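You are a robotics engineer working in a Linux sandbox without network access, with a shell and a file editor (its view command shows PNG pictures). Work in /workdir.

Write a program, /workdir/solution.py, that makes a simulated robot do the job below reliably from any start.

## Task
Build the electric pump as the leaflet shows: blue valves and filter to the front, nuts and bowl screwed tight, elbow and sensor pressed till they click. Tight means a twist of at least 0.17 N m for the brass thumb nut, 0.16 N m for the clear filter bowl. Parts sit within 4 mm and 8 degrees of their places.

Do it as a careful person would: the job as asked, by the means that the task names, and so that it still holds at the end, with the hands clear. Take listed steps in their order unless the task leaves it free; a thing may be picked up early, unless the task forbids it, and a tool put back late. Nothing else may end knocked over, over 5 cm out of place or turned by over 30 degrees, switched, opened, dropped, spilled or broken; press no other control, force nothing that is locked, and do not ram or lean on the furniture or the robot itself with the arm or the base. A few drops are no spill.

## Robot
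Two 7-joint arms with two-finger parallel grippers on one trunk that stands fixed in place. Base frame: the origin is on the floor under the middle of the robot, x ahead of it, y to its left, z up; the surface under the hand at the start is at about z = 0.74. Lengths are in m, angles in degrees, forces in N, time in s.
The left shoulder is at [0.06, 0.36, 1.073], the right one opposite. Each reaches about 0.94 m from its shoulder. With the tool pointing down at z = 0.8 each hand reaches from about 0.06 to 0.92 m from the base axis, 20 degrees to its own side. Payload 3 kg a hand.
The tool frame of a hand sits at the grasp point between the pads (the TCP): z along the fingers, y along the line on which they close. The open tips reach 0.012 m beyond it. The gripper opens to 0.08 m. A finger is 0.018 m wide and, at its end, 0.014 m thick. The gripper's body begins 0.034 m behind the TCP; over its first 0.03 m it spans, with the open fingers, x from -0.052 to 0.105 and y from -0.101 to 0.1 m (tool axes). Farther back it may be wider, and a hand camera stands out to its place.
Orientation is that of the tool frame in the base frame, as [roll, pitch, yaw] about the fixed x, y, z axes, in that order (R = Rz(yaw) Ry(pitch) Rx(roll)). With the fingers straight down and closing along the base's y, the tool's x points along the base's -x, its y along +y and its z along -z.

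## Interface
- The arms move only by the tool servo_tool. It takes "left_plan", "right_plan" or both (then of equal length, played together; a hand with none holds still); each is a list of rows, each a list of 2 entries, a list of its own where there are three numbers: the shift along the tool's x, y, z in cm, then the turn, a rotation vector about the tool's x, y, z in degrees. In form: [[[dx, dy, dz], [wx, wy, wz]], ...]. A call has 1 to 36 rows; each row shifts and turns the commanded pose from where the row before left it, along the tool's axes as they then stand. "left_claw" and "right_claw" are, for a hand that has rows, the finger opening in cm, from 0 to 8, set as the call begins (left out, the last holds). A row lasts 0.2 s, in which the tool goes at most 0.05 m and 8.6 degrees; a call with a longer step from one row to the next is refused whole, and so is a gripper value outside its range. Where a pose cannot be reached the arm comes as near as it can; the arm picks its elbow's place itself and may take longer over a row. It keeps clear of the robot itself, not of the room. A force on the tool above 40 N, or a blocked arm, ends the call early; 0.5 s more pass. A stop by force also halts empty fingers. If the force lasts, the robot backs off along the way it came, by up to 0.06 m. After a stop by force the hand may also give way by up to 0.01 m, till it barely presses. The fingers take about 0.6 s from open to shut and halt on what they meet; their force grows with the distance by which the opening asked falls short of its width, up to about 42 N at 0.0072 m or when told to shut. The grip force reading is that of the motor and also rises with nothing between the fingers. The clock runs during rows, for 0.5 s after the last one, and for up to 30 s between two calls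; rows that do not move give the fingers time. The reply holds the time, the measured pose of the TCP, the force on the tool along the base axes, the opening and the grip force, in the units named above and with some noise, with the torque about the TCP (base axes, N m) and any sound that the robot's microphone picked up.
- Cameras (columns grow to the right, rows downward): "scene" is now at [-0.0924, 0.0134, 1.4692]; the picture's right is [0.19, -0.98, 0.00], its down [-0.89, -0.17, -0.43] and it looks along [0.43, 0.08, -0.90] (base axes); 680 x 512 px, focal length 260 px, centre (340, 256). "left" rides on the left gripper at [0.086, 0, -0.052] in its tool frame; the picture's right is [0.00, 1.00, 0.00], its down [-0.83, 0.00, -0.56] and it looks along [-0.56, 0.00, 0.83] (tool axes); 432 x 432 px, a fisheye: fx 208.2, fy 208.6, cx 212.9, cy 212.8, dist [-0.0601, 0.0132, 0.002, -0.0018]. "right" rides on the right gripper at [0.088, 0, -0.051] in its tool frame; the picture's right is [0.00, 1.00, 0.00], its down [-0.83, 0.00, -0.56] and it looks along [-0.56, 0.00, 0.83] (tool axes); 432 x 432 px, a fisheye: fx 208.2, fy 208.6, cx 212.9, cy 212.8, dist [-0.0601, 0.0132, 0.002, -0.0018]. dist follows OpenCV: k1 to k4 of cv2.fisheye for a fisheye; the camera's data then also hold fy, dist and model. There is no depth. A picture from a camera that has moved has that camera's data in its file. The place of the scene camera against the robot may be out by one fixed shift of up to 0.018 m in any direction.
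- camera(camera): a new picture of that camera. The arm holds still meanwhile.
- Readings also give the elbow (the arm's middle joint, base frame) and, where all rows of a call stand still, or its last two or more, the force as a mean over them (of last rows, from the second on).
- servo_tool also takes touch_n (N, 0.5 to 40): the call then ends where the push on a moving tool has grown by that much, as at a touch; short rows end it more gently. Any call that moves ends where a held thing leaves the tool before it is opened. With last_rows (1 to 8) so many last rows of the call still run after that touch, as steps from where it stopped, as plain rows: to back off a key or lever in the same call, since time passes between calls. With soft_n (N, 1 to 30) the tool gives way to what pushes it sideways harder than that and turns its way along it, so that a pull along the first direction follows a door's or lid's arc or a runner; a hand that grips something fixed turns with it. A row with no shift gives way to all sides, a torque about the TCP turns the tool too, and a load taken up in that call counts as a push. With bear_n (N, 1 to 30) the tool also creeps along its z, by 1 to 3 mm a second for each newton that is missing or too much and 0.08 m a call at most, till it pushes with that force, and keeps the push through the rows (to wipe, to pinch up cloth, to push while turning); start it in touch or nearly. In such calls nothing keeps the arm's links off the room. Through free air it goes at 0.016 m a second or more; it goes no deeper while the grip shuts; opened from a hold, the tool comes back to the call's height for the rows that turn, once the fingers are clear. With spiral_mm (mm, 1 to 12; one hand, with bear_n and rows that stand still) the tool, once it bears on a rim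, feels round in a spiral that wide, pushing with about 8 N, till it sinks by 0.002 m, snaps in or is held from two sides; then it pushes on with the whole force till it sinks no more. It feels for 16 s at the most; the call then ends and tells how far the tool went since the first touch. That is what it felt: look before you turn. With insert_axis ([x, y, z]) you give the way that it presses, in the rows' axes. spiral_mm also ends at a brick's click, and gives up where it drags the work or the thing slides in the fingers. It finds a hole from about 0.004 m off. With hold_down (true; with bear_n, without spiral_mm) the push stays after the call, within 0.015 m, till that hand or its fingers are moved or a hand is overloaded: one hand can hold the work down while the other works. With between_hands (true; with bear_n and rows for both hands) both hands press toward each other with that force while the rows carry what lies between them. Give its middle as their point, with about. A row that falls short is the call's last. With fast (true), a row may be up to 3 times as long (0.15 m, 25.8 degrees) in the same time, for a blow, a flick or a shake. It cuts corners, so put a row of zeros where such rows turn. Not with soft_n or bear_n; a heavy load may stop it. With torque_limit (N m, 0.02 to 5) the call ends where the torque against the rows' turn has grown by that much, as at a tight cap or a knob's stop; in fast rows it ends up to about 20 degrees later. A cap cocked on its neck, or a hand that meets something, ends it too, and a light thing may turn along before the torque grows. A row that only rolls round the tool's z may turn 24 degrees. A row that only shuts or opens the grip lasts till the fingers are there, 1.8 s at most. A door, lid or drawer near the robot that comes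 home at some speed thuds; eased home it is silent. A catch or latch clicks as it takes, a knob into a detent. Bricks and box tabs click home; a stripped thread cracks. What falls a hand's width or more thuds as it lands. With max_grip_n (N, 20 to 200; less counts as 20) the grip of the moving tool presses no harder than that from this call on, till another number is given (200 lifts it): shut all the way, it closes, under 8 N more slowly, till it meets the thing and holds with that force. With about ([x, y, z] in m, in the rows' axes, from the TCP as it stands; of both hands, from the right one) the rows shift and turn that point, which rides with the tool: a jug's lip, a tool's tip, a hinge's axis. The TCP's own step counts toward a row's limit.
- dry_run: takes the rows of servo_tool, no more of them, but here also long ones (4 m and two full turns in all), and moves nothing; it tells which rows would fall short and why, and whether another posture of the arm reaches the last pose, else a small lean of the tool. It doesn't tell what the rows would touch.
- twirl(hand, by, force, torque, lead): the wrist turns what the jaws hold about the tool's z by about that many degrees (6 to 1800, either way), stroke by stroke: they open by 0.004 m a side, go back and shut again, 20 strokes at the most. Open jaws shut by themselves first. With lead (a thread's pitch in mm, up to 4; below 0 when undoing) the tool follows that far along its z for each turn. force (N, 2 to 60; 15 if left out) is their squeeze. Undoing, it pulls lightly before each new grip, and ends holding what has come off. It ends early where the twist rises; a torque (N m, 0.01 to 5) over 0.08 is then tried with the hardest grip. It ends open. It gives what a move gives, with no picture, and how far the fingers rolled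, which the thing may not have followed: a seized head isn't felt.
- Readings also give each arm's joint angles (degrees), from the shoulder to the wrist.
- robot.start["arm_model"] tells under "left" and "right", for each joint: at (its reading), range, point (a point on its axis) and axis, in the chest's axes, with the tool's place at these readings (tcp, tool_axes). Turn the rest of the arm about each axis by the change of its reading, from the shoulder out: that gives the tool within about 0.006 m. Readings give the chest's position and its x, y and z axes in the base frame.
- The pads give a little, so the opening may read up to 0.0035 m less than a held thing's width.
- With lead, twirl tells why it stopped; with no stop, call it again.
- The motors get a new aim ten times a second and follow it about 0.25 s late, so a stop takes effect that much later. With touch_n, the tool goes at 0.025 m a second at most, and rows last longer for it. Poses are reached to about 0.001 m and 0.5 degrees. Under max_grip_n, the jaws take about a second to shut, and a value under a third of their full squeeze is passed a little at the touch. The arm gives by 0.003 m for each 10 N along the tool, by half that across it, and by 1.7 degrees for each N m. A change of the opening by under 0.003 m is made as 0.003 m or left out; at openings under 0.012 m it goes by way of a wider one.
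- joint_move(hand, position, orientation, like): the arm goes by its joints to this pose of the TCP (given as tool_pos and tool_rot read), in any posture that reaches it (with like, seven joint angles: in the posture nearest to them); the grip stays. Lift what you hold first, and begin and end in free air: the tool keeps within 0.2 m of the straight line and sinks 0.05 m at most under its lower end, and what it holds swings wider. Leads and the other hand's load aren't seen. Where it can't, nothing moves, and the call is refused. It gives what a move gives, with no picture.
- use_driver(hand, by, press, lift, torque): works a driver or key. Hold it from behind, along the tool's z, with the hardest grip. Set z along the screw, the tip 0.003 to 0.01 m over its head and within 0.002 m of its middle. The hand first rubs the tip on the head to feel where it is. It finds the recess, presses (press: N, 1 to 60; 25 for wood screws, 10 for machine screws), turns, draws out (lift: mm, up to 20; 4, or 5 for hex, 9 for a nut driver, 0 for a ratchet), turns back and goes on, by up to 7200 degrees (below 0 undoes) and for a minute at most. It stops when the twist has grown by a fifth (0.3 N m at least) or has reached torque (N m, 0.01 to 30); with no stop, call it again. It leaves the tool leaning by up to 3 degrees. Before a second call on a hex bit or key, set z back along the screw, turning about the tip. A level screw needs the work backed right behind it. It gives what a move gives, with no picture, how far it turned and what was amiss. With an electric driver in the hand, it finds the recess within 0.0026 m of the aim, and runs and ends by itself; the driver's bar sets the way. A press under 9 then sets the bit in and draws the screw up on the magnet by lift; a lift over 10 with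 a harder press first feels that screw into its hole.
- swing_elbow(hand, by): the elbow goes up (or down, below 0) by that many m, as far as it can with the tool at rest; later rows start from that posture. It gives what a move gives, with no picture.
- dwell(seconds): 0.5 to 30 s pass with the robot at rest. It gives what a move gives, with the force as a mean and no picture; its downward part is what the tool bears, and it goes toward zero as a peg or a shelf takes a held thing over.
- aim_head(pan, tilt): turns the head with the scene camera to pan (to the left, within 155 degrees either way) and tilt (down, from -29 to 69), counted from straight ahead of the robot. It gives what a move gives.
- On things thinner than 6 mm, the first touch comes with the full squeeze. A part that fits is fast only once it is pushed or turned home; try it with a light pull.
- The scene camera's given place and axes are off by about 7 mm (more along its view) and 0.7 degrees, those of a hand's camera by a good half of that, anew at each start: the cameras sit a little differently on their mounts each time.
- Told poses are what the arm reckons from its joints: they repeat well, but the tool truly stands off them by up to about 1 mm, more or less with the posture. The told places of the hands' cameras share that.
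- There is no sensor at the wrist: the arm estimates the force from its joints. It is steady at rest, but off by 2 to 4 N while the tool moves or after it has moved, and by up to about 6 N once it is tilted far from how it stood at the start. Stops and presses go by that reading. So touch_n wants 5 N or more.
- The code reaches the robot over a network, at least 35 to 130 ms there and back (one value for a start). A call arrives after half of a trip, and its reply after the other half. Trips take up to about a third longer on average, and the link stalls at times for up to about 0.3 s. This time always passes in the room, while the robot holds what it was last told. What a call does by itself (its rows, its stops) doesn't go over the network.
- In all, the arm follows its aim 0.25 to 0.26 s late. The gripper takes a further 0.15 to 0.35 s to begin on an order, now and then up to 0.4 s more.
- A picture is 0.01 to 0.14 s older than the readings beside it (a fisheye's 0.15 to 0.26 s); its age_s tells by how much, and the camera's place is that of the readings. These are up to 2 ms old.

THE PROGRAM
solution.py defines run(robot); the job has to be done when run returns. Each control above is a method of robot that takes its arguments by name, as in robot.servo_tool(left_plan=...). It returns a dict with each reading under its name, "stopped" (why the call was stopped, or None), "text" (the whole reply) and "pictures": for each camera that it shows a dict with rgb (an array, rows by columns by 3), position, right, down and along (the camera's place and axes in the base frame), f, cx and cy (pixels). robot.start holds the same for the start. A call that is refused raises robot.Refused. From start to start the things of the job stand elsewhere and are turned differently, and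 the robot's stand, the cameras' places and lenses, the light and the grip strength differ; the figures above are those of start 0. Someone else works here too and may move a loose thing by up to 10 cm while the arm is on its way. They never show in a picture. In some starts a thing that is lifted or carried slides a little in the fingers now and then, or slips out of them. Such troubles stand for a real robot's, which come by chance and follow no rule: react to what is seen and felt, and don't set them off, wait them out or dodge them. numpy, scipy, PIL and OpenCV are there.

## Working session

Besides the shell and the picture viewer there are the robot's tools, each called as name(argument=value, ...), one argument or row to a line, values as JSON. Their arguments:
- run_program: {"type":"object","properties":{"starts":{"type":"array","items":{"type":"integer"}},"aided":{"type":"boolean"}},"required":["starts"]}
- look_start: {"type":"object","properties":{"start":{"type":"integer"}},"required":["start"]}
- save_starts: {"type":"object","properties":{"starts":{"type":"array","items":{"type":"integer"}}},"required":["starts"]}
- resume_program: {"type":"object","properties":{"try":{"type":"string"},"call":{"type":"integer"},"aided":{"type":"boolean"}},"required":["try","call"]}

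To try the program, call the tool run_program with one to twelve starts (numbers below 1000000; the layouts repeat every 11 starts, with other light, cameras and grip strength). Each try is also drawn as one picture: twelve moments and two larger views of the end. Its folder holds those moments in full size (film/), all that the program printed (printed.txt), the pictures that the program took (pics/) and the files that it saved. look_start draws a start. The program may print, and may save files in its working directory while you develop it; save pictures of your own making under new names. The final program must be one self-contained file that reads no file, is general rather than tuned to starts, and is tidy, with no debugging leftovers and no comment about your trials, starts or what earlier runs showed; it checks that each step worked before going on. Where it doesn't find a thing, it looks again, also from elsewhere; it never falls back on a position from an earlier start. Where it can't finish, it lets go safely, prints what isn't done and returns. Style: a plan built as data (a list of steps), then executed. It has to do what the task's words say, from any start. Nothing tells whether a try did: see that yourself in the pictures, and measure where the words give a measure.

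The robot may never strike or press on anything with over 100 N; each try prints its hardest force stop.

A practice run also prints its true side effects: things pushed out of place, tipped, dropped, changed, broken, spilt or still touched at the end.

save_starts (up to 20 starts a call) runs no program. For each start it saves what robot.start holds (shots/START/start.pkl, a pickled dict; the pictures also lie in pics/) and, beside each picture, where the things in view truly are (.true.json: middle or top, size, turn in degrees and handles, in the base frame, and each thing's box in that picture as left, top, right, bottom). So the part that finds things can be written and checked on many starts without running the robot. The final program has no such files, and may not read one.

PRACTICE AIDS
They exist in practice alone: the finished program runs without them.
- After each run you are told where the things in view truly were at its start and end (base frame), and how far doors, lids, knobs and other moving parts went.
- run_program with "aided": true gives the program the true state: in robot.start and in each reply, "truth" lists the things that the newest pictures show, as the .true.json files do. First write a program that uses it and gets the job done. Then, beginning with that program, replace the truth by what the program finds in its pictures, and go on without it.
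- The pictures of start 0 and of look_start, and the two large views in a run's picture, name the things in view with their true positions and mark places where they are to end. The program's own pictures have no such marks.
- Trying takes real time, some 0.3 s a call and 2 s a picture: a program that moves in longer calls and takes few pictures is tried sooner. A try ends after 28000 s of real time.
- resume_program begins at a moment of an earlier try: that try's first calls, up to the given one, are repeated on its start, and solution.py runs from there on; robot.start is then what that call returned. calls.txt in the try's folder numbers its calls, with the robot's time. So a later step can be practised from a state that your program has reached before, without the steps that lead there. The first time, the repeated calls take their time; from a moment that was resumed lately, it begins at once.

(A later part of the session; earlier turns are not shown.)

```bash
cd /workdir; f() { grep -v "TOUCH\|it sank\|twirl" runs/019_start$1/log.txt; }; f 418 | cut -c1-190 | sed -n '1,200p'
```

```text
32 56s survey pump [494.2 159.9 840.7] -90.0 missing [] cpu 45
32 56s     elbow 0.51 (no truth)
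32 56s == hub on the shaft cpu 45
32 56s take hub [ 36. 149.] right c3 0 0 (0, 0, 0)
36 94s   saw hub 0.79 moved 2 e[-0.8  0.3 -0. ] tilt 0/0
43 109s   held w20.0 before e[ 0.7  0.9 -0.5] tilt 0/0 after e[ 0.7  0.9 -0.5] tilt 0/0
46 115s   in -0.2
51 121s   inspect 0.80 [0.1 1.3 0. ] -91 e[ 0.2  1.2 -0. ] tilt 0/0
51 121s == bearing on the hub cpu 51
51 121s take bearing [ 143. -173.] right c6 0 0 (0, 0, 2.8)
55 142s   saw bearing 0.61 moved 2 e[ 1.1 -1.1  0.1] tilt 0/0
63 163s   held w33.3 before e[-1.  -0.5 -0.7] tilt 0/0 after e[-1.  -0.5 -0.7] tilt 0/0
66 169s   in 1.0
71 175s   inspect 0.59 [-1.2 -1.6  0. ] -90 e[-1.1 -2.7 -1.1] tilt 0/0
71 175s == housing on the studs cpu 68
71 175s take housing [   7. -116.] left c15 50 50 (0, 0, 0)
76 194s   saw housing 0.97 moved 1 e[-0.1  0.6 -0.4] tilt 0/0 yaw -0
83 208s   held w55.9 before e[0.7 0.7 0.1] tilt 0/0 yaw -0 after e[0.7 0.7 0.1] tilt 0/0 yaw -0
87 225s     servo {'bear_n': 10, 'spiral_mm': 4} z 860.6 w 55.9 [ 0.1 -0.3  1.8]   
87 225s   in 0.2
92 231s   inspect 0.91 [ 0.4 -0.9  0. ] -90 e[ 0.6 -0.  -0.4] tilt 0/0 yaw -0
92 231s == diaphragm on the housing cpu 72
92 231s take diaphragm [191. 115.] right c5 10 10 (0, 0, 19.8)
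97 250s   saw diaphragm 0.83 moved 2 e[-0.5  0.1  1.8] tilt 0/0 yaw -0
104 266s   held w55.1 before e[0.1 0.4 1.3] tilt 0/0 yaw -0 after e[0.1 0.4 1.3] tilt 0/0 yaw -0
107 276s   in 5.2
112 282s   inspect 0.91 [-0.4  1.2  0. ] -90 e[-0.2  0.1 -0.1] tilt 0/0 yaw -0
112 282s == left piston cpu 83
112 282s take piston [267.  52.] left c5 0 0 (-16, 0, 19.8)
117 301s   saw piston 0.86 moved 1 e[ 0.4 -0.2  0. ] tilt 0/0
124 317s   held w22.2 before e[-0.3  0.3 -1.4] tilt 0/0 after e[-0.3  0.3 -1.4] tilt 0/0
127 322s   in 0.1
132 327s   inspect 0.86 [-0.5  0.5  0. ] -89 e[-0.3  0.4 -1.2] tilt 0/0
132 327s == right piston cpu 91
132 327s take piston [332. 205.] right c22 40 40 to [   4. -116.]
137 343s   saw piston 0.94 moved 3 e[-2.5 -0.   0. ] tilt 0/0
144 359s   held w21.8 before e[-1.2  0.4 -0.4] tilt 0/1 after e[-1.2  0.4 -0.4] tilt 0/1
149 370s take piston [   3. -117.] right c5 0 0 (16, 0, 19.8)
153 380s   saw piston 0.93 moved 3 e[ 0.8 -1.4  0. ] tilt 0/0
160 397s   held w21.8 before e[-1.   2.2 -0.1] tilt 0/0 after e[-1.   2.2 -0.1] tilt 0/0
164 412s   in 0.8
169 418s   inspect 0.97 [-0.2 -0.9  0. ] -90 e[-0.1  1.  -1.2] tilt 0/0
169 418s == valve plate, blue rings to the front cpu 97
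169 418s take valve plate [-169.  -91.] right c5 0 0 (0, 0, 24.8)
173 428s   saw valve plate 0.92 moved 3 e[ 0.1 -2.4 -0.4] tilt 0/0 yaw -0
180 447s   held w55.5 before e[-0.3  2.6  0. ] tilt 0/0 yaw 0 after e[-0.3  2.6  0. ] tilt 0/0 yaw 0
184 457s   in 0.4
189 462s   inspect 0.88 [-0.9  0.6  0. ] -90 e[ 0.2  0.5 -0.6] tilt 0/0 yaw -0
189 462s == left red valve cpu 101
189 462s take red valve [ 316. -115.] left c4 0 0 (-16, 12, 36.4)
194 480s   saw red valve 0.79 moved 2 e[ 1.8  0.4 -0.5] tilt 0/0
201 499s   held w10.4 before e[-0.4 -1.  -1.5] tilt 0/0 after e[-0.4 -1.  -1.5] tilt 0/0
205 510s   in -0.4
210 516s   inspect 0.64 [-0.9  1.1  0. ] -89 e[ 0.2  2.  -0.6] tilt 0/0
210 516s == right red valve cpu 112
210 516s take red valve [ 203. -114.] left c4 0 0 (16, 12, 36.4)
214 528s   saw red valve 0.81 moved 1 e[ 1.2  0.3 -0.5] tilt 0/0
221 544s   held w10.7 before e[-0.3 -1.3 -2.3] tilt 0/1 after e[-0.3 -1.3 -2.3] tilt 0/1
225 553s   in -0.9
230 558s   inspect 0.64 [-0.6  0.8  0. ] -88 e[ 0.6  1.8 -0.6] tilt 0/0
230 558s == left blue valve cpu 118
230 558s take blue valve [ 126. -105.] right c4 4 0 (-16, -12, 36.4)
235 572s   saw blue valve 0.58 moved 5 e[ 1.4  4.1 -0.9] tilt 57/101
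235 572s !! left blue valve: the blue valve lies otherwise than it seemed
235 572s take blue valve [ 261. -114.] left c4 0 0 (-16, -12, 36.4)
240 588s   saw blue valve 0.70 moved 1 e[ 1.4  0.2 -0.5] tilt 0/0
247 604s   held w10.4 before e[ 1.4  0.6 -1.8] tilt 0/0 after e[ 1.4  0.6 -1.8] tilt 0/0
250 610s   in -0.5
255 615s   inspect 0.70 [-1.2 -0.5  0. ] -91 e[-0.  -0.5 -0.6] tilt 0/0
255 615s == right blue valve cpu 130
255 615s take blue valve [ 123. -106.] right c9 17 40 (16, -12, 36.4)
260 627s   saw blue valve 0.82 moved 3 e[ 0.1  0.9 -0.9] tilt 57/101
260 627s !! right blue valve: the blue valve lies otherwise than it seemed
260 627s take blue valve [ 126. -107.] left c10 47 10 (16, -12, 36.4)
265 644s   saw blue valve 0.61 moved 2 e[0.4 2.2 0. ] tilt 0/101
265 644s !! right blue valve: the blue valve lies otherwise than it seemed
265 644s take blue valve [ 125. -107.] right c4 10 10 (16, -12, 36.4)
270 661s   saw blue valve 0.63 moved 2 e[ 0.9  4.3 -0.9] tilt 57/101
270 661s !! right blue valve: the blue valve lies otherwise than it seemed
270 661s take blue valve [ 123. -106.] left c9 47 10 (16, -12, 36.4)
275 676s   saw blue valve 0.61 moved 5 e[-0.7 -0.5 -0.9] tilt 57/101
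275 676s !! right blue valve: the blue valve lies otherwise than it seemed
275 676s take blue valve [ 127. -108.] right c10 7 50 (16, -12, 36.4)
280 695s   saw blue valve 0.66 moved 2 e[-1.6 -2.4 -0.7] tilt 101/101
280 695s !! right blue valve: the blue valve lies otherwise than it seemed
280 695s take blue valve [ 129. -109.] left c18 11 90 (16, -12, 36.4)
286 714s   saw blue valve 0.66 moved 3 e[-1.   0.1 -0.7] tilt 101/101
293 731s   held w10.4 before e[1.1 0.4 0. ] tilt 0/3 after e[1.1 0.4 0. ] tilt 0/3
296 736s   in 1.4
301 742s   inspect 0.66 [-0.9  1.8  0. ] -91 e[-0.7  1.7 -0.6] tilt 0/0
301 742s == pump head, filter socket to the front cpu 147
301 742s take pump head [-322.  -64.] left c3 10 10 (0, 0, 42.8)
306 762s   LOST pump head 0.72 moved 0 e[ -6.6 -59.9  -0.6] tilt 0/0 yaw 6
312 774s   FOUND pump head [-382.  -58.] 0.77 e[-0.1  0.4 -0.6] tilt 0/0 yaw -1
312 774s !! pump head, filter socket to the front: the pump head is no longer there
312 774s take pump head [-382.  -58.] left c3 10 10 (0, 0, 42.8)
316 782s   saw pump head 0.72 moved 2 e[ 0.5 -0.1  1.4] tilt 0/0 yaw -0
323 801s   held w55.9 before e[ 0.2 -0.8  1.2] tilt 0/0 yaw 0 after e[ 0.2 -0.8  1.2] tilt 0/0 yaw 0
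326 809s   in 2.3
331 814s   inspect 0.83 [-0.8  1.5  3. ] -90 e[-0.7  0.4  2.2] tilt 0/0 yaw 0
331 814s == left thumb nut cpu 162
331 814s take thumb nut [286.  10.] left c5 0 0 (-42, 0, 69.5)
335 824s   saw thumb nut 0.94 moved 1 e[ 1.1 -0.   0. ] tilt 0/0
342 840s   held w24.1 before e[-0.2 -0.  -0.7] tilt 0/0 after e[-0.2 -0.  -0.7] tilt 0/0
346 854s   in -0.8
351 1021s == right thumb nut cpu 166
351 1021s take thumb nut [285. -55.] left c5 0 0 (42, 0, 69.5)
355 1028s   saw thumb nut 0.92 moved 1 e[ 1.3 -0.1  0. ] tilt 0/0
362 1044s   held w24.1 before e[-0.5 -1.3 -0.4] tilt 0/0 after e[-0.5 -1.3 -0.4] tilt 0/0
366 1054s   in -0.6
371 1228s == filter in its socket cpu 170
371 1228s take filter [285.  92.] left c1 0 0 (0, -48, 61)
375 1238s   saw filter 0.80 moved 1 e[ 1.2  0.3 -0.4] tilt 0/0
382 1255s   held w24.8 before e[ 0.3 -0.4 -1.1] tilt 0/0 after e[ 0.3 -0.4 -1.1] tilt 0/0
385 1260s   in -0.5
390 1266s   inspect 0.39 [0.2 2.  3. ] -93 e[0.4 0.9 2.6] tilt 0/0
390 1266s !! filter in its socket: the filter does not sit right
390 1266s take filter [ -2. -48.] left c1 0 0 (0, -48, 61)
394 1274s   saw filter 0.36 moved 0 e[0.3 0.9 2.6] tilt 0/0
401 1285s   held w24.4 before e[0.2 1.  2.5] tilt 0/0 after e[0.2 1.  2.5] tilt 0/0
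407 1301s   in 3.0
412 1307s   inspect 0.38 [0.5 2.  3. ] -92 e[0.7 0.9 2.6] tilt 0/0
412 1307s !! filter in its socket: the filter does not sit right
412 1307s take filter [ -2. -48.] left c1 0 0 (0, -48, 61)
416 1315s   saw filter 0.35 moved 0 e[0.6 1.2 2.6] tilt 0/0
423 1326s   held w24.4 before e[0.2 0.8 2.8] tilt 0/0 after e[0.2 0.8 2.8] tilt 0/0
429 1341s   in 3.1
434 1347s   inspect 0.32 [-1.8  0.   0. ] -89 e[-0.7 -0.  -0.4] tilt 0/0
440 1355s == bowl over the filter cpu 187
440 1355s take bowl [341.  63.] left c1 0 0 (0, -48, 73.7)
444 1368s   saw bowl 0.92 moved 1 e[ 0.5  1.2 -0.6] tilt 0/0
451 1386s   held w41.4 before e[ 0.4 -0.5 -0.8] tilt 1/1 after e[ 0.4 -0.5 -0.8] tilt 1/1
455 1406s   in -1.0
458 1473s == elbow in the rear port cpu 191
458 1473s slide elbow [345. -43.] left c7 [-33.3  10.8] 0
462 1495s   saw elbow 0.54 moved 4 (no truth)
466 1510s     servo {'bear_n': 5} z 781.8 w 79.9 [-4.4 -1.2  6.6]   
471 1518s   mat [-16.    4.6] -0.0
471 1518s take elbow [295. -26.] left c22 31 60 to [202.   0.]
475 1528s   LOST elbow 0.54 moved 0 (no truth)
481 1539s   FOUND elbow [324. -34.] 0.54 (no truth)
481 1539s !! elbow in the rear port: the elbow is no longer there
481 1539s take elbow [324. -34.] left c89 14 14 to [182. -25.]
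485 1556s   saw elbow 0.50 moved 1 (no truth)
485 1556s !! elbow in the rear port: the elbow lies otherwise than it seemed
485 1556s take sensor [333.  15.] left c15 30 30 to [ -80. -116.]
489 1589s   saw sensor 0.73 moved 0 (no truth)
497 1614s   held w24.8 before (no truth) after (no truth)
502 1625s take elbow [323. -35.] left c22 31 60 to [202.   0.]
507 1639s   saw elbow 0.45 moved 1 (no truth)
514 1654s   held w41.8 before (no truth) after (no truth)
519 1665s take elbow [196.  -8.] left c1 0 0 (0, 41, 56.8)
523 1673s   saw elbow 0.78 moved 5 (no truth)
523 1673s !! elbow in the rear port: the elbow lies otherwise than it seemed
523 1673s take elbow [193.  -7.] left c1 0 0 (0, 41, 56.8)
527 1678s   saw elbow 0.76 moved 0 (no truth)
534 1695s   held w21.1 before (no truth) after (no truth)
534 1695s   INJECT
538 1703s   in 1.2
539 1706s     servo {'bear_n': 20} z 932.2 w 21.1 [-7.2  3.9 20.4]   
540 1708s     servo {'bear_n': 30} z 931.2 w 20.7 [-10.3   5.   28.9]  snap 
545 1714s   inspect 0.58 [-3.1  1.2  0. ] -101 (no truth)
556 1732s   inspect 0.54 [-3.2  1.2  0. ] -101 (no truth)
567 1751s   inspect 0.62 [-3.3  1.1  0. ] -102 (no truth)
575 1768s == sensor in the middle port cpu 263
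575 1768s take sensor [ -78. -115.] right c6 20 20 (0, 0, 61.8)
580 1781s   saw sensor 0.65 moved 2 (no truth)
587 1800s   held w24.4 before (no truth) after (no truth)
587 1800s   INJECT
591 1813s   in 3.0
592 1815s     servo {'bear_n': 20} z 933.8 w 24.4 [ -3.8 -10.3  19.9]  snap 
597 1821s   inspect 0.70 [0.2 0.9 0. ] -105 (no truth)
608 1840s   inspect 0.70 [-0.3  1.1  0. ] -91 (no truth)
608 1840s !! The pump is built.
613 1864s     servo {'bear_n': 12} z 760.5 w 0.0 [ 2.   5.5 12. ]   
618 1872s   mat [-3.   0.4] -0.1
619 1877s end cpu 270 mem ['229716']
```

```bash
cd /workdir; for s in 418 422 425 428; do echo "--- $s"; sed -n '/== elbow/,$p' runs/019_start$s/log.txt | cut -c1-170 | tail -n +2 | grep -v "take\|saw" | tail -32; done; sed -n '545,567p' runs/019_start418/calls.txt | cut -c1-250
```

```text
--- 418
481 1539s   FOUND elbow [324. -34.] 0.54 (no truth)
481 1539s !! elbow in the rear port: the elbow is no longer there
485 1556s !! elbow in the rear port: the elbow lies otherwise than it seemed
497 1614s   held w24.8 before (no truth) after (no truth)
500 1621s     servo  z 767.1 w 24.8 [-0.9  0.4 -2.1] TOUCH  
514 1654s   held w41.8 before (no truth) after (no truth)
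517 1661s     servo  z 779.8 w 41.8 [0.5 3.9 0. ] TOUCH  
523 1673s !! elbow in the rear port: the elbow lies otherwise than it seemed
534 1695s   held w21.1 before (no truth) after (no truth)
534 1695s   INJECT
537 1700s     servo  z 943.1 w 21.1 [-0.7  0.3 -1.1] TOUCH  
538 1703s     servo {'bear_n': 10, 'spiral_mm': 4} z 932.5 w 21.1 [-0.5  0.9  0.8] it sank and bears again, or is held from two sides  
538 1703s   in 1.2
539 1706s     servo {'bear_n': 20} z 932.2 w 21.1 [-7.2  3.9 20.4]   
540 1708s     servo {'bear_n': 30} z 931.2 w 20.7 [-10.3   5.   28.9]  snap 
545 1714s   inspect 0.58 [-3.1  1.2  0. ] -101 (no truth)
556 1732s   inspect 0.54 [-3.2  1.2  0. ] -101 (no truth)
567 1751s   inspect 0.62 [-3.3  1.1  0. ] -102 (no truth)
575 1768s == sensor in the middle port cpu 263
587 1800s   held w24.4 before (no truth) after (no truth)
587 1800s   INJECT
590 1806s     servo  z 934.9 w 24.4 [ 0.4 -1.5 -0.5] TOUCH  
591 1813s     servo {'bear_n': 10, 'spiral_mm': 4} z 934.9 w 24.4 [ 0.9 -1.6  1.4] it sank and bears again, or is held from two sides  
591 1813s   in 3.0
592 1815s     servo {'bear_n': 20} z 933.8 w 24.4 [ -3.8 -10.3  19.9]  snap 
597 1821s   inspect 0.70 [0.2 0.9 0. ] -105 (no truth)
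608 1840s   inspect 0.70 [-0.3  1.1  0. ] -91 (no truth)
608 1840s !! The pump is built.
612 1856s     servo  z 760.8 w 0.0 [-0.4  0.5 -0.4] TOUCH  
613 1864s     servo {'bear_n': 12} z 760.5 w 0.0 [ 2.   5.5 12. ]   
618 1872s   mat [-3.   0.4] -0.1
619 1877s end cpu 270 mem ['229716']
--- 422
417 1334s     servo  z 809.3 w 0.0 [-1.  -0.6  0. ] the held thing left the tool  
424 1344s   FOUND elbow [361. -53.] 0.76 e[ 0.4 -1.   0.2] tilt 0/0 yaw 2
424 1344s !! elbow in the rear port: the elbow slipped out of the fingers
435 1367s   held w20.9 before e[ 0.6 -0.3 -0.1] tilt 0/0 yaw 1 after e[ 0.6 -0.3 -0.1] tilt 0/0 yaw 1
435 1367s   INJECT
438 1373s     servo  z 934.7 w 20.9 [-0.7 -0.4  1.5] TOUCH  
438 1373s   in 1.9
439 1375s     servo {'bear_n': 20} z 934.4 w 20.9 [-6.9  2.2 19.7]   
440 1377s     servo {'bear_n': 30} z 933.1 w 20.9 [-14.1   4.8  29.9]  snap 
445 1383s   inspect 0.56 [-2.3  0.7  0. ] -102 e[ 0.7 -0.6 -0.5] tilt 0/0 yaw 1
456 1402s   inspect 0.57 [-2.7  0.2  0. ] -102 e[ 0.3 -1.1 -0.5] tilt 0/0 yaw 1
467 1419s   inspect 0.59 [-2.7  1.2  0. ] -102 e[ 0.3 -0.1 -0.5] tilt 0/0 yaw 1
475 1434s == sensor in the middle port cpu 213
487 1471s   held w24.2 before e[ 0.7 -0.4  0.7] tilt 0/1 yaw -1 after e[ 0.7 -0.4  0.7] tilt 0/1 yaw -1
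487 1471s   INJECT
490 1475s     servo  z 942.9 w 24.2 [-0.4 -0.6 -0.7] TOUCH  
491 1483s     servo {'bear_n': 10, 'spiral_mm': 4} z 938.6 w 24.2 [ 0.6 -3.  -0.9] it sank and bears again, or is held from two sides  
492 1485s     servo  z 938.6 w 24.2 [ 0.8 -2.6 -1.2] TOUCH  
493 1491s     servo {'bear_n': 10, 'spiral_mm': 4} z 938.7 w 24.2 [ 1.3  0.1 -1.6] it sank and bears again, or is held from two sides  
493 1491s   in 3.7
494 1494s     servo {'bear_n': 20} z 937.3 w 24.2 [-5.1 -3.  20.4]  snap 
499 1500s   inspect 0.69 [-1.5  1.8  0. ] -103 e[-0.5  1.  -1.2] tilt 0/0 yaw -2
510 1518s   inspect 0.66 [-1.6  1.9  0. ] -90 e[-0.6  1.1 -1.2] tilt 0/0 yaw -2
510 1518s !! The pump is built.
511 1524s end cpu 225 mem ['224096']
--- 425
394 1235s     swing {'by': np.float64(0.06025853846902578)} z 992.0 w 64.4 [-0.5 -0.5  0.2]   
406 1262s   held w20.9 before e[-0.8 -0.2 -1.2] tilt 0/1 yaw -2 after e[-0.8 -0.2 -1.2] tilt 0/1 yaw -2
406 1262s   INJECT
409 1267s     servo  z 942.2 w 20.9 [ 0.8 -0.4  0. ] TOUCH  
410 1285s     servo {'bear_n': 10, 'spiral_mm': 4} z 931.5 w 20.7 [-0.6  4.7 10.4]   
410 1285s   in -0.2
411 1287s     servo {'bear_n': 20} z 931.4 w 20.7 [-3.1  5.9 20. ]   
412 1289s     servo {'bear_n': 30} z 930.5 w 20.7 [-7.9  9.6 28.6]  snap 
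417 1295s   inspect 0.51 [-2.2  0.8  0. ] -97 e[-0.8 -0.6 -0.7] tilt 0/0 yaw 2
428 1312s   inspect 0.51 [-2.3  0.9  0. ] -100 e[-0.9 -0.5 -0.7] tilt 0/0 yaw -1
439 1329s   inspect 0.55 [-2.1  1.   0. ] -100 e[-0.7 -0.3 -0.7] tilt 0/0 yaw -1
447 1345s == sensor in the middle port cpu 187
458 1379s   held w23.9 before (no truth) after (no truth)
458 1379s   INJECT
461 1383s     servo  z 938.6 w 23.9 [-1.2  0.6  1.2] TOUCH  
462 1390s     servo {'bear_n': 10, 'spiral_mm': 4} z 938.5 w 23.9 [1.6 1.  2.1] it sank and bears again, or is held from two sides  
462 1390s   in 4.0
463 1392s     servo {'bear_n': 20} z 936.9 w 23.9 [-1.4  6.9 20. ]  snap 
468 1398s   inspect 0.65 [-0.4  1.6  0. ] -96 (no truth)
479 1415s   inspect 0.66 [-0.4  1.5  0. ] -89 (no truth)
479 1415s !! The pump is built.
480 1421s end cpu 200 mem ['220888']
--- 428
458 1395s   held w21.0 before e[ 0.6 -1.9 -1.4] tilt 0/0 yaw -0 after e[ 0.6 -1.9 -1.4] tilt 0/0 yaw -0
458 1395s   INJECT
461 1399s     servo  z 942.8 w 21.0 [-1.4 -3.3 -0.6] TOUCH  
462 1402s     servo {'bear_n': 10, 'spiral_mm': 4} z 932.1 w 21.0 [-0.7 -2.   1.7] it sank and bears again, or is held from two sides  
462 1402s   in -0.2
463 1404s     servo {'bear_n': 20} z 931.8 w 21.0 [-5.7  0.  19.8]   
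464 1406s     servo {'bear_n': 30} z 931.0 w 21.0 [-9.8  3.1 28.8]  snap 
469 1412s   inspect 0.62 [-1.5  0.2  0. ] -101 e[ 0.3 -0.2 -0.5] tilt 0/0 yaw 1
480 1429s   inspect 0.58 [-1.8  0.5  0. ] -104 e[-0.   0.  -0.5] tilt 0/0 yaw -2
491 1446s   inspect 0.60 [-1.8 -0.3  0. ] -103 e[-0.  -0.8 -0.5] tilt 0/0 yaw -1
499 1462s == sensor in the middle port cpu 215
510 1492s   held w24.3 before e[-0.6 -0.1  0.7] tilt 0/2 yaw 2 after e[-0.6 -0.1  0.7] tilt 0/2 yaw 2
510 1492s   INJECT
513 1497s     servo  z 939.1 w 24.3 [-0.8 -2.3  0.5] TOUCH  
514 1503s     servo {'bear_n': 10, 'spiral_mm': 4} z 938.7 w 24.3 [-1.  -0.1  0.7] it sank and bears again, or is held from two sides  
514 1503s   in 3.3
515 1506s     servo {'bear_n': 20} z 937.4 w 24.3 [-8.6  4.6 19.9]  snap 
520 1512s   inspect 0.58 [1.6 0.3 0. ] -112 e[ 0.4  0.3 -1.2] tilt 0/0 yaw 1
531 1529s   inspect 0.57 [1.8 0.1 0. ] -92 e[ 0.6  0.1 -1.2] tilt 0/0 yaw -1
531 1529s !! The pump is built.
532 1532s end cpu 226 mem ['218792']
545 1714.3 s camera
546 1716.5 s servo_tool
547 1717.3 s servo_tool
548 1720.0 s servo_tool
549 1722.5 s servo_tool
550 1723.7 s servo_tool
551 1726.8 s servo_tool
552 1728.0 s servo_tool
553 1730.3 s servo_tool
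554 1730.4 s camera
555 1732.2 s servo_tool
556 1732.3 s camera
557 1734.4 s servo_tool
558 1735.4 s servo_tool
559 1738.0 s servo_tool
560 1740.7 s servo_tool
561 1742.0 s servo_tool
562 1745.8 s servo_tool
563 1747.1 s servo_tool
564 1749.3 s servo_tool
565 1749.5 s camera
566 1751.3 s servo_tool
567 1751.5 s camera
```

```bash
cd /workdir; f() { grep -v "twirl" runs/019_start$1/log.txt | cut -c1-170; }; echo 426; f 426; echo 424; f 424 | head -30; echo 421; f 421 | grep -v "TOUCH\|it sank" | sed -n '1,100p' | grep -v "held\| in \|inspect"; f 421 | sed -n '/== right blue/,$p' | head -24
```

```text
426
1 3s !! Stopped: the left hand cannot get over the bench.  Not done: hub on the shaft; bearing on the hub; housing on the studs; diaphragm on the housing; left piston; ri
1 3s end cpu 2 mem ['123820']
424
32 56s survey pump [594.  159.6 841. ] -90.1 missing [] cpu 47
32 56s == hub on the shaft cpu 47
32 56s take hub [  71. -150.] right c3 0 0 (0, 0, 0)
36 92s   saw hub 0.80 moved 1 e[-0.4 -0.2  0.3] tilt 0/0
43 106s   held w20.2 before e[ 0.3 -0.4 -0.3] tilt 0/1 after e[ 0.3 -0.4 -0.3] tilt 0/1
46 112s     servo  z 857.5 w 20.2 [-0.3  0.1  0.4] TOUCH  
46 112s   in -0.1
51 118s   inspect 0.80 [-0.8  0.1  0. ] -89 e[-0.8 -0.2  0.3] tilt 0/0
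51 118s == bearing on the hub cpu 53
51 118s take bearing [254. 201.] right c10 0 0 (0, 0, 2.8)
55 134s   saw bearing 0.69 moved 2 e[ 0.4 -0.5  0.4] tilt 0/0
60 145s !! bearing on the hub: there is no free way for the hand
60 145s !! bearing on the hub: there is no free way for the hand
60 145s !! bearing on the hub: there is no free way for the hand
60 145s !! bearing on the hub: there is no free way for the hand
60 145s !! bearing on the hub: there is no free way for the hand
60 145s !! bearing on the hub: there is no free way for the hand
60 145s !! bearing on the hub: there is no free way for the hand
60 145s !! bearing on the hub: there is no free way for the hand
60 145s !! bearing on the hub: there is no free way for the hand
60 145s !! bearing on the hub: there is no free way for the hand
60 145s !! bearing on the hub: there is no free way for the hand
60 145s !! bearing on the hub: there is no free way for the hand
60 145s !! bearing on the hub: there is no free way for the hand
60 145s !! bearing on the hub: there is no free way for the hand
60 145s !! bearing on the hub: there is no free way for the hand
60 145s !! bearing on the hub: there is no free way for the hand
60 145s !! bearing on the hub: there is no free way for the hand
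60 145s !! bearing on the hub: there is no free way for the hand
60 145s !! bearing on the hub: there is no free way for the hand
421
32 55s survey pump [694.3 109.3 840.9] -90.0 missing [] cpu 52
32 55s == hub on the shaft cpu 52
32 55s take hub [439. -38.] right c3 0 0 (0, 0, 0)
36 92s   saw hub 0.81 moved 3 e[-1.1  0.7  0.2] tilt 0/0
53 123s == bearing on the hub cpu 57
53 123s !! bearing on the hub: there is no way to take the bearing
53 123s SEARCH bearing
63 157s   FOUND bearing [357. 209.] 0.63 e[ 1.2 -0.8  0.3] tilt 0/0
63 157s slide bearing [357. 209.] right c19 [-94.5  -9.9] 37
65 192s   saw bearing 0.75 moved 4 e[-2.7 -0.1  0.3] tilt 0/0
69 207s     servo {'bear_n': 5} z 765.6 w 80.0 [-0.6 -4.   4.9]   
70 209s take bearing [262. 195.] right c17 40 40 (0, 0, 2.8)
74 220s   saw bearing 0.74 moved 3 e[-2.2 -0.5  0.3] tilt 0/0
92 263s == housing on the studs cpu 114
92 263s take housing [-147.  -84.] right c8 20 20 (0, 0, 0)
96 282s   saw housing 0.90 moved 1 e[ 1.5 -0.1 -0.2] tilt 0/0 yaw -0
107 310s     servo {'bear_n': 10, 'spiral_mm': 4} z 865.0 w 55.5 [ 0.8 -0.1  2.6]   
112 316s == diaphragm on the housing cpu 126
112 316s take diaphragm [190. 115.] right c5 10 10 (0, 0, 19.8)
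116 325s   saw diaphragm 0.90 moved 1 e[-0.5  0.3  0.3] tilt 0/0 yaw -0
134 368s == left piston cpu 133
134 368s take piston [308. 170.] right c7 10 10 (-16, 0, 19.8)
138 378s   saw piston 0.72 moved 3 e[-0.1 -1.1  0.4] tilt 20/13
138 378s !! left piston: the piston lies otherwise than it seemed
138 378s take piston [307. 169.] right c9 10 30 (-16, 0, 19.8)
142 388s   saw piston 0.74 moved 3 e[ 2.6 -1.3 -1.8] tilt 0/13
142 388s !! left piston: the piston lies otherwise than it seemed
142 388s take piston [308. 171.] right c7 10 10 (-16, 0, 19.8)
146 397s   saw piston 0.74 moved 0 e[ 2.5 -1.3 -1.8] tilt 0/13
161 422s == right piston cpu 143
161 422s slide piston [ 37. 108.] left c10 [ 30.3 -17.5] 15
166 468s   saw piston 0.88 moved 1 e[ 0.5 -0.3  0.2] tilt 0/0
170 483s     servo {'bear_n': 5} z 779.4 w 80.0 [-1.4  3.1  5.7]   
171 485s take piston [67. 92.] right c13 30 30 (16, 0, 19.8)
176 501s   saw piston 0.95 moved 2 e[-1.5 -2.8  0.2] tilt 0/0
193 542s == valve plate, blue rings to the front cpu 188
193 542s take valve plate [  20. -111.] right c3 0 0 (0, 0, 24.8)
197 553s   saw valve plate 0.94 moved 2 e[ 0.7 -1.3 -0.2] tilt 0/0 yaw 0
214 587s == left red valve cpu 192
214 587s take red valve [ 204. -115.] left c4 0 0 (-16, 12, 36.4)
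219 608s   saw red valve 0.82 moved 0 e[ 0.9 -0.2 -0.3] tilt 0/0
234 634s == right red valve cpu 202
234 634s take red valve [ 315. -115.] left c4 0 0 (16, 12, 36.4)
238 642s   saw red valve 0.82 moved 1 e[ 0.3 -0.8 -0.3] tilt 0/0
253 669s == left blue valve cpu 206
253 669s take blue valve [ 149. -115.] left c4 0 0 (-16, -12, 36.4)
257 682s   saw blue valve 0.68 moved 1 e[ 0.1 -0.3 -0.3] tilt 0/0
272 705s == right blue valve cpu 214
272 705s slide blue valve [ 248. -144.] left c9 [-8.1 18.3] 1
276 740s   saw blue valve 0.55 moved 0 e[-2.3  0.3 -9.7] tilt 0/101
281 750s !! right blue valve: the fingers met something on their way to the blue valve
281 750s slide blue valve [ 248. -144.] left c9 [-8.1 18.3] 0
285 778s   saw blue valve 0.55 moved 0 e[-2.3  1.3 -8.7] tilt 0/101
290 788s !! right blue valve: the fingers met something on their way to the blue valve
290 788s slide blue valve [ 248. -144.] left c9 [-8.1 18.3] 0
294 812s   saw blue valve 0.55 moved 0 e[-2.3  1.3 -8.7] tilt 0/101
299 821s !! right blue valve: the fingers met something on their way to the blue valve
299 821s slide blue valve [ 248. -144.] left c9 [-8.1 18.3] 0
303 846s   saw blue valve 0.55 moved 0 e[-2.3  1.3 -8.7] tilt 0/101
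308 856s !! right blue valve: the fingers met something on their way to the blue valve
308 856s slide blue valve [ 248. -144.] left c9 [-8.1 18.3] 0
312 876s   saw blue valve 0.55 moved 0 e[-2.3  1.3 -8.7] tilt 0/101
317 886s !! right blue valve: the fingers met something on their way to the blue valve
317 886s slide blue valve [ 248. -144.] left c9 [-8.1 18.3] 0
321 909s   saw blue valve 0.55 moved 0 e[-2.3  1.3 -8.7] tilt 0/101
326 919s !! right blue valve: the fingers met something on their way to the blue valve
326 919s slide blue valve [ 248. -144.] left c9 [-8.1 18.3] 0
330 947s   saw blue valve 0.55 moved 0 e[-2.3  1.3 -8.7] tilt 0/101
335 957s !! right blue valve: the fingers met something on their way to the blue valve
335 957s slide blue valve [ 248. -144.] left c9 [-8.1 18.3] 0
272 705s == right blue valve cpu 214
272 705s slide blue valve [ 248. -144.] left c9 [-8.1 18.3] 1
276 740s   saw blue valve 0.55 moved 0 e[-2.3  0.3 -9.7] tilt 0/101
279 746s     servo  z 773.7 w 79.8 [-0.8  0.6  2.1] TOUCH  
280 748s     servo  z 773.8 w 79.8 [-1.2  0.3  2.3] TOUCH  
281 750s !! right blue valve: the fingers met something on their way to the blue valve
281 750s slide blue valve [ 248. -144.] left c9 [-8.1 18.3] 0
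285 778s   saw blue valve 0.55 moved 0 e[-2.3  1.3 -8.7] tilt 0/101
288 784s     servo  z 773.6 w 79.8 [-1.7 -0.2  2. ] TOUCH  
289 786s     servo  z 773.6 w 79.8 [-2.3  0.2  2.2] TOUCH  
290 788s !! right blue valve: the fingers met something on their way to the blue valve
290 788s slide blue valve [ 248. -144.] left c9 [-8.1 18.3] 0
294 812s   saw blue valve 0.55 moved 0 e[-2.3  1.3 -8.7] tilt 0/101
297 818s     servo  z 773.5 w 79.9 [-2.3 -0.5  1.8] TOUCH  
298 819s     servo  z 773.7 w 79.8 [-2.6  0.2  2.9] TOUCH  
299 821s !! right blue valve: the fingers met something on their way to the blue valve
299 821s slide blue valve [ 248. -144.] left c9 [-8.1 18.3] 0
303 846s   saw blue valve 0.55 moved 0 e[-2.3  1.3 -8.7] tilt 0/101
306 853s     servo  z 773.6 w 79.9 [-1.2 -0.9  1.8] TOUCH  
307 854s     servo  z 773.9 w 79.9 [-1.7 -0.7  1.9] TOUCH  
308 856s !! right blue valve: the fingers met something on their way to the blue valve
308 856s slide blue valve [ 248. -144.] left c9 [-8.1 18.3] 0
312 876s   saw blue valve 0.55 moved 0 e[-2.3  1.3 -8.7] tilt 0/101
315 883s     servo  z 773.6 w 79.9 [-1.3 -1.   2.9] TOUCH  
```

```bash
cd /workdir; cat dev/rr.py dev/util.py dev/t_rev.py; cat src/c_vision2.py
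```

```text
"""access to a logged run"""
from util import *
import os, re, sol
NAMES={k.name:k for k in KINDS.values()}
class Run:
    def __init__(s,name):
        s.dir=glob.glob(f'/workdir/runs/*{name}')[-1]; s.meta=pickle.load(open(s.dir+'/meta.pk','rb'))
        fs=sorted((f for f in glob.glob(s.dir+'/pics/*.png') if re.search(r'/\d+_(left|right)\.png',f) and '/000_' not in f),key=lambda f:int(os.path.basename(f).split('_')[0]))
        s.files=dict(zip(sorted(s.meta),fs)); assert len(fs)==len(s.meta),(len(fs),len(s.meta))
        s.eyes={h:Eye(*e) for h,e in s.state(s.tags('step')[0])['eyes'].items()} if s.tags('step') else {h:Eye() for h in ('left','right')}
    def tags(s,t): return sorted(glob.glob(f'{s.dir}/s*_{t}.pk'))
    def state(s,f): return pickle.load(open(f if '/' in f else f'{s.dir}/{f}.pk','rb'))
    def pic(s,n):
        m=s.meta[n]; f=s.files[n]; d=json.load(open(f[:-3]+'json')); d['rgb']=cv2.imread(f)[...,::-1].copy()
        p=Picture(d,s.eyes[m['hand']],m['tool'],m['opening']); p.truth=m['truth']; p.n=n; p.hand=m['hand']; return p
    def bench(s,st):
        if isinstance(st,str): st=s.state(st)
        b=Bench(st['pump'],st['mat'],[x.kind for x in PLAN]); b.leaflets=st['leaf']
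        b.loose=[Part(NAMES[n],p,sc) for n,p,sc in st['loose']]; b.built=[Part(NAMES[n],p,sc) for n,p,sc in st['built']]; return b
def truth_of(part,truth):
    ts=[t for t in truth if kind_of(t) is part.kind]
    return min(ts,key=lambda t:np.linalg.norm(np.array(t['centre'])*1000-part.centre)) if ts else None
import pickle, numpy as np, cv2, glob, json
from sol import *
def save(name, rgb): cv2.imwrite(f'/workdir/pics/{name}.png', np.ascontiguousarray(rgb[...,::-1]))
def grid(ims, cols):
    ims=list(ims)
    while len(ims)%cols: ims.append(np.zeros_like(ims[0]))
    return np.vstack([np.hstack(ims[i:i+cols]) for i in range(0,len(ims),cols)])
EYES={}
def eye_of(run,h):
    k=(run.rstrip('/').split('start')[-1],h)
    if k not in EYES:
        EYES[k]=Eye()
        try: EYES[k].fix,EYES[k].cast=pickle.load(open(f'/workdir/dev/cal/{k[0]}.pk','rb'))[h]
        except (OSError,KeyError): pass
    return EYES[k]
def loadpic(run,name):
    r=pickle.load(open(f'{run}/{name}.pkl','rb')); h,d=list(r['pictures'].items())[0]; st=r.get('state'); tool=None; op=0
    if st and h!='scene':
        tool=shift(np.array(st[h+'_tool_pos'])*1000); tool[:3,:3]=Rotation.from_euler('xyz',st[h+'_tool_rot'],degrees=True).as_matrix(); op=st[h+'_width']*1000
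    p=Picture(d,eye_of(run,h),tool,op); p.hand=h; p.truth=r.get('truth'); p.name=name
    return p
np.set_printoptions(precision=2,suppress=True,linewidth=200)
KINDS = {'hub': HUB, 'bearing': BEARING, 'housing': HOUSING, 'diaphragm': DIAPHRAGM, 'piston': PISTON, 'plate': PLATE, 'blue': BLUE_VALVE, 'red': RED_VALVE,
         'head': HEAD, 'nut': NUT, 'gauze': FILTER, 'bowl': BOWL, 'elbow': ELBOW, 'sensor': SENSOR}
def kind_of(t): return next((k for n, k in KINDS.items() if n in t['name'].split()), None)
def pose_of(t):
    k = kind_of(t); return shift(np.array(t['centre']) * 1000) @ turn(Z, t['yaw']) @ shift(-k.shape.centre)
STANDS={0:(494.1,160),7:(494.1,160),10:(494,160),2:(744,110),3:(694,110),5:(694,110),9:(694,110),4:(644.1,159.2),6:(594.1,160),8:(444,210),1:(744,210)}
def survey(s): return [loadpic(f'../runs/013_start{s}',n) for n in 'L0 L1 L2 L3 L4 L5 R0 R1 R2 R3 R4 R5'.split()]
def zoom(p,centre,size,n=300,items=(),gam=0.7,text=None):
    t=np.array(centre,float); c=p.camera[:3,3]; d=unit(t-c); a=np.cross(d,Z)
    if np.linalg.norm(a)<0.2: a=np.cross(d,X)
    a=unit(a); b=np.cross(d,a); i,j=np.meshgrid(*[(np.arange(n)-n/2+.5)*size/n]*2)
    im=cv2.remap(p.rgb,p.project(t+i[...,None]*a+j[...,None]*b).astype(np.float32),None,cv2.INTER_CUBIC)
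    im=(255*(im/255.)**gam).astype(np.uint8)
    for k,(shape,pose) in enumerate(items):
        P=apply(pose,p.outline(shape,inverse(p.camera)@pose)[0])-c; P=P*(((t-c)@d)/(P@d))[:,None]+c-t
        for x,y in zip(P@a*n/size+n/2-.5,P@b*n/size+n/2-.5): cv2.circle(im,(int(x*16),int(y*16)),12,[(255,0,255),(0,255,255)][k%2],-1,cv2.LINE_AA,4)
    if text: cv2.putText(im,text,(2,12),0,0.42,(255,255,0),1,cv2.LINE_AA)
    return im
def draw(p,items,scale=1.5):
    im=cv2.resize(p.rgb,None,fx=scale,fy=scale,interpolation=cv2.INTER_CUBIC)
    for shape,pose in items:
        for x,y in (p.outline(shape,inverse(p.camera)@pose)[1]+.5)*scale-.5: cv2.circle(im,(int(x*16),int(y*16)),10,(255,0,255),-1,cv2.LINE_AA,4)
    return im[::-1,::-1].copy() if p.dist is not None else im
from rr import *
import sys
def go(name):
    r=Run(name); out=[]
    for f in r.tags('review'):
        st=r.state(f); b=r.bench(st); part=b.loose[st['part']]; ps=[r.pic(n) for n in st['pics']]; t=truth_of(part,ps[-1].truth)
        if not t or t['tilt']>0 or np.linalg.norm(np.array(t['centre'])*1000-part.centre)>12 or part.pose[2,2]<.99: continue
        c=np.array(t['centre'])*1000; sc=b.screens(part.centre,part); views=best_views(ps,part.centre,sc,4); k=part.kind
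        pose=part.pose.copy(); pose=raised(pose,t['foot_top_z'][0]*1000+b.pump[2,3]-841-apply(pose,k.shape.corners)[:,2].min()); z0=pose[2,3]
        row=[]
        for spread,re in (([3,3,0,0,0,8],(4,2.5,1.5)),([2,2,3,0,0,5],(2.5,1.5)),([2,2,3,10,10,5],(2.5,1.5))):
            pose=refine(views,k.shape,pose,spread,re,sc); row+=[scan(views,k.shape,pose,screens=sc)[0],*(apply(pose,k.shape.centre)-c)[:2],pose[2,3]-z0,angle_between(pose[:3,2],Z)]
        out.append((name,ps[0].hand,k.name,row))
    return out
if __name__=='__main__':
    import multiprocessing as mp
    with mp.Pool(2) as P: R=sum(P.map(go,sys.argv[1:]),[])
    A=np.array([r[3] for r in R]).reshape(-1,3,5)
    for v in range(3): print(v,'lateral rms',np.sqrt((A[:,v,1:3]**2).sum(1).mean()).round(2),'gain max',np.sort(A[:,v,0]-A[:,0,0])[-5:].round(2))
    for key in sorted({r[:2] for r in R}):
        m=[r[:2]==key for r in R]; print(key,sum(m),'fixed',A[m,0,1:3].mean(0),A[m,0,1:3].std(0),'dz',A[m,1,3].mean().round(1),A[m,1,3].std().round(1))
    for key in sorted({r[2] for r in R}):
        m=[r[2]==key for r in R]; print(key,sum(m),'score',A[m,0,0].round(2),'dz',A[m,1,3].round(1),'tilt',A[m,2,4].round())


# ---------------------------------------------------------------- finding things

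# Scores of a match between a shape and the pictures.
PLAIN, FAIR, FAINT, POOR, HOPELESS = 0.8, 0.45, 0.38, 0.33, 0.15
CELL, TILT_COST = 3, 0.01


@dataclass(eq=False)
class Part:
    kind: Kind
    pose: np.ndarray
    score: float = 1
    misses: int = 0

    @property
    def centre(self):
        return apply(self.pose, self.kind.shape.centre)

    @property
    def thing(self):
        return self.kind.shape, self.pose


def better(a, b):
    return b if a is None or b.score > a.score else a


def square(reach, step):
    """Level offsets on a grid."""
    line = np.arange(-int(reach / step), int(reach / step) + 1) * step
    return np.stack(np.meshgrid(line, line, [0.0]), -1).reshape(-1, 3)


def scan(pictures, shape, pose, offsets=np.zeros((1, 3)), screens=()):
    """The best score of a shape over some shifts of a pose, and the pose that has it."""
    scores, weights = zip(*[p.match(shape, pose, offsets, screens) for p in pictures])
    scores = np.dot(weights, scores) / (sum(weights) + 1e-6)
    return scores.max(), shift(offsets[scores.argmax()]) @ pose


def locate(pictures, shape, pose, reach, yaws, screens=()):
    """The score and pose of a large thing that stands within reach of the pose."""
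    turned = [nudge(pose, np.r_[0, 0, 0, 0, 0, yaw], pose[:3, 3]) for yaw in yaws]
    rough = sorted((scan(pictures, shape, p, square(reach, 5), screens) for p in turned), key=lambda r: -r[0])
    fitted = [refine(pictures, shape, p, [8, 8, 0, 0, 0, 3], (6, 4, 3, 2), screens) for _, p in rough[:3]]
    return max((scan(pictures, shape, p, screens=screens) for p in fitted), key=lambda r: r[0])


def find_mat(picture):
    """The rough pose of the nearest green mat in a picture of the whole bench, or None."""
    cells = np.stack(np.meshgrid(np.arange(150, 1150, 5), np.arange(-700, 700, 5), [TABLE_HEIGHT]), -1)[:, :, 0]
    uv = picture.project(cells)
    lightness, redness, _ = np.moveaxis(picture.colours()[picture.index(uv)], 2, 0)
    seen = picture.inside(uv) & (lightness > np.median(lightness) - 0.3)
    green = np.uint8(seen & (redness < np.percentile(redness[seen], 3) + 0.06))
    green = cv2.morphologyEx(cv2.morphologyEx(green, cv2.MORPH_OPEN, np.ones((3, 3))), cv2.MORPH_CLOSE, np.ones((9, 9)))
    count, labels = cv2.connectedComponents(green)
    boxes = [cv2.minAreaRect(np.float32(cells[labels == k][:, :2])) for k in range(1, count)]
    boxes = [box for box in boxes if np.abs(np.sort(box[1]) - MAT_SIZE).max() < 55]
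    if not boxes:
        return None
    centre, _, angle = min(boxes, key=lambda box: np.hypot(*box[0]))
    return shift(*centre, TABLE_HEIGHT) @ turn(Z, (angle + 45) % 90 - 135)


def learn_cast(pictures, mat):
    """Takes a camera's colour cast from how it shows the mat."""
    points, seen = apply(mat, square(100, 8) + Z * MAT_HEIGHT), []
    for p in pictures:
        free = p.free(apply(inverse(p.camera), points))
        seen.append(p.colours()[p.index(p.project(points[free]))])
    seen = np.vstack(seen)
    if len(seen) > 100:
        pictures[0].eye.cast = np.median(seen, axis=0) - next(row[1] for row in COLOURS if row[0] == "mat")


def best_views(pictures, point, screens, count):
    seeing = [p for p in pictures if p.free(apply(inverse(p.camera), [point]), screens)[0]]
    return sorted(seeing, key=lambda p: np.linalg.norm(p.camera[:3, 3] - point))[:count]


@functools.cache
def resting_poses(kind, tilt, roll):
    """Poses of a part that rests so on the level z = 0, with its middle over the origin."""
    flat = tilt % 180 == 0
    yaws = [0] if flat and not kind.turns else range(0, 360 // (kind.turns if flat else 1), 12 if kind.turns else 30)
    poses = [turn(Z, yaw) @ turn(X, tilt) @ turn(Z, roll) @ shift(-kind.shape.centre) for yaw in yaws]
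    return [shift(0, 0, -apply(pose, kind.shape.corners)[:, 2].min()) @ pose for pose in poses]


def settle(views, kind, pose, screens):
    """The part fitted to the views: at the height and tilt of the pose, unless it clearly lies otherwise."""
    best = None
    for spread, handicap in (([3, 3, 0, 0, 0, 8], 0), ([2, 2, 3, 0, 0, 5], 0.07), ([2, 2, 3, 10, 10, 5], 0.08)):
        pose = refine(views, kind.shape, pose, spread, (2.5, 1.5) if best else (4, 2.5, 1.5), screens)
        part = Part(kind, pose, scan(views, kind.shape, pose, screens=screens)[0] - handicap)
        best = better(best, part)
    return best


def identify(views, kind, place, levels, screens):
    """The pose near the place that explains the views best as a part of this kind."""
    step = max(1.2 * np.linalg.norm(views[0].camera[:3, 3] - place) / views[0].focal[0], 0.05 * kind.shape.radius)
    reach = 3 + 0.36 * kind.shape.radius
    offsets, best = square(reach, max(step, reach / 6)), None
    for rests, handicap in ((kind.rests[:1], 0), (kind.rests[1:], 0.02)):
        rough = [scan(views[:3], kind.shape, shift(*place[:2], level) @ pose, offsets, screens)
                 for level in levels for rest in rests for pose in resting_poses(kind, *rest)]
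        for score, pose in sorted(rough, key=lambda r: -r[0])[:3]:
            if best is None or score > best.score - 0.15:
                part = settle(views, kind, pose, screens)
                part.score -= handicap
                best = better(best, part)
        if best.score > PLAIN or best.score < HOPELESS:
            break
    return best


def see_held(picture, kind, held):
    """The pose of a part in the tool's frame: as it was taken, unless it has clearly slid down or swung between the pads."""
    shape, tool = kind.shape, picture.tool
    across = unit(np.cross(tool[:3, 1], Z))
    axes = np.c_[across, tool[:3, 1], np.cross(across, tool[:3, 1])]
    slides, guesses = np.arange(-2, 13.0), []
    for tilt in range(-24, 25, 4):
        pose = tool @ shift(0, 0, PAD_MIDDLE) @ turn(Y, tilt) @ shift(0, 0, -PAD_MIDDLE) @ held
        scores = picture.match(shape, pose, np.outer(-slides, axes[:, 2]), ())[0] - TILT_COST * abs(tilt) - 0.004 * np.abs(slides)
        guesses.append((scores.max(), shift(-slides[scores.argmax()] * axes[:, 2]) @ pose))
    best = taken = Part(kind, tool @ held, max(0.25, scan([picture], shape, tool @ held)[0] + 0.04))
    for pose in [taken.pose] + [pose for _, pose in sorted(guesses, key=lambda g: -g[0])[:2]]:
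        pose = refine([picture], shape, pose, [0.5, 0.3, 1.2, 0.2, 0.6, 0.1], (3, 2, 1.5), (), axes)
        best = better(best, Part(kind, pose, scan([picture], shape, pose)[0] - TILT_COST * swerve(pose, taken.pose)))
    return held if distance(best.pose, taken.pose) < 3 and swerve(best.pose, taken.pose) < 5 else inverse(tool) @ best.pose


def likely_places(pictures, kinds, cells, usable, screens):
    """For each kind, the cells round which the pictures show most of its paints, with their merits."""
    sights, places = {}, {}
    for height in (9, 20):
        points, sights[height] = cells[usable] + Z * height, []
        for p in pictures:
            q = apply(inverse(p.camera), points)
            far = np.linalg.norm(q, axis=1)
            near = np.flatnonzero(far < 480)
            near = near[p.free(q[near], screens)]
            sights[height].append((p, near, p.pixels(q[near]), (300 / far[near]) ** 3))
    for kind in kinds:
        total, weight = np.zeros(usable.sum()), np.full(usable.sum(), 0.1)
        for p, near, uv, share in sights[9 if kind.shape.high[2] < 17 else 20]:
            total[near] += share * np.max([p.paint_match(uv, PAINTS.index(paint)) for paint in kind.paints], axis=0)
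            weight[near] += share
        merit = np.zeros(usable.shape, np.float32)
        merit[usable] = np.maximum(total / weight + 0.2, 0)
        size = np.mean((kind.shape.high - kind.shape.low)[:2]) / 2 / CELL
        merit = cv2.GaussianBlur(merit, (0, 0), 0.65 * size) - 0.7 * cv2.GaussianBlur(merit, (0, 0), 1.5 * size)
        peaks = usable & (merit > 0.02) & (merit == cv2.dilate(merit, np.ones((2 * int(size) + 1,) * 2)))
        places[kind] = sorted(zip(merit[peaks], cells[peaks]), key=lambda peak: -peak[0])
    return places


def overlap(a, b):
    """Whether two parts would lie in one another."""
    if np.linalg.norm(a.centre - b.centre) > a.kind.shape.radius + b.kind.shape.radius:
        return False
    cores = [p.kind.shape.centre + 0.6 * (p.kind.shape.skin[:, :3] - p.kind.shape.centre) for p in (a, b)]
    return any(q.kind.shape.meets(apply(inverse(q.pose) @ p.pose, core)) for p, q, core in zip((a, b), (b, a), cores))
```

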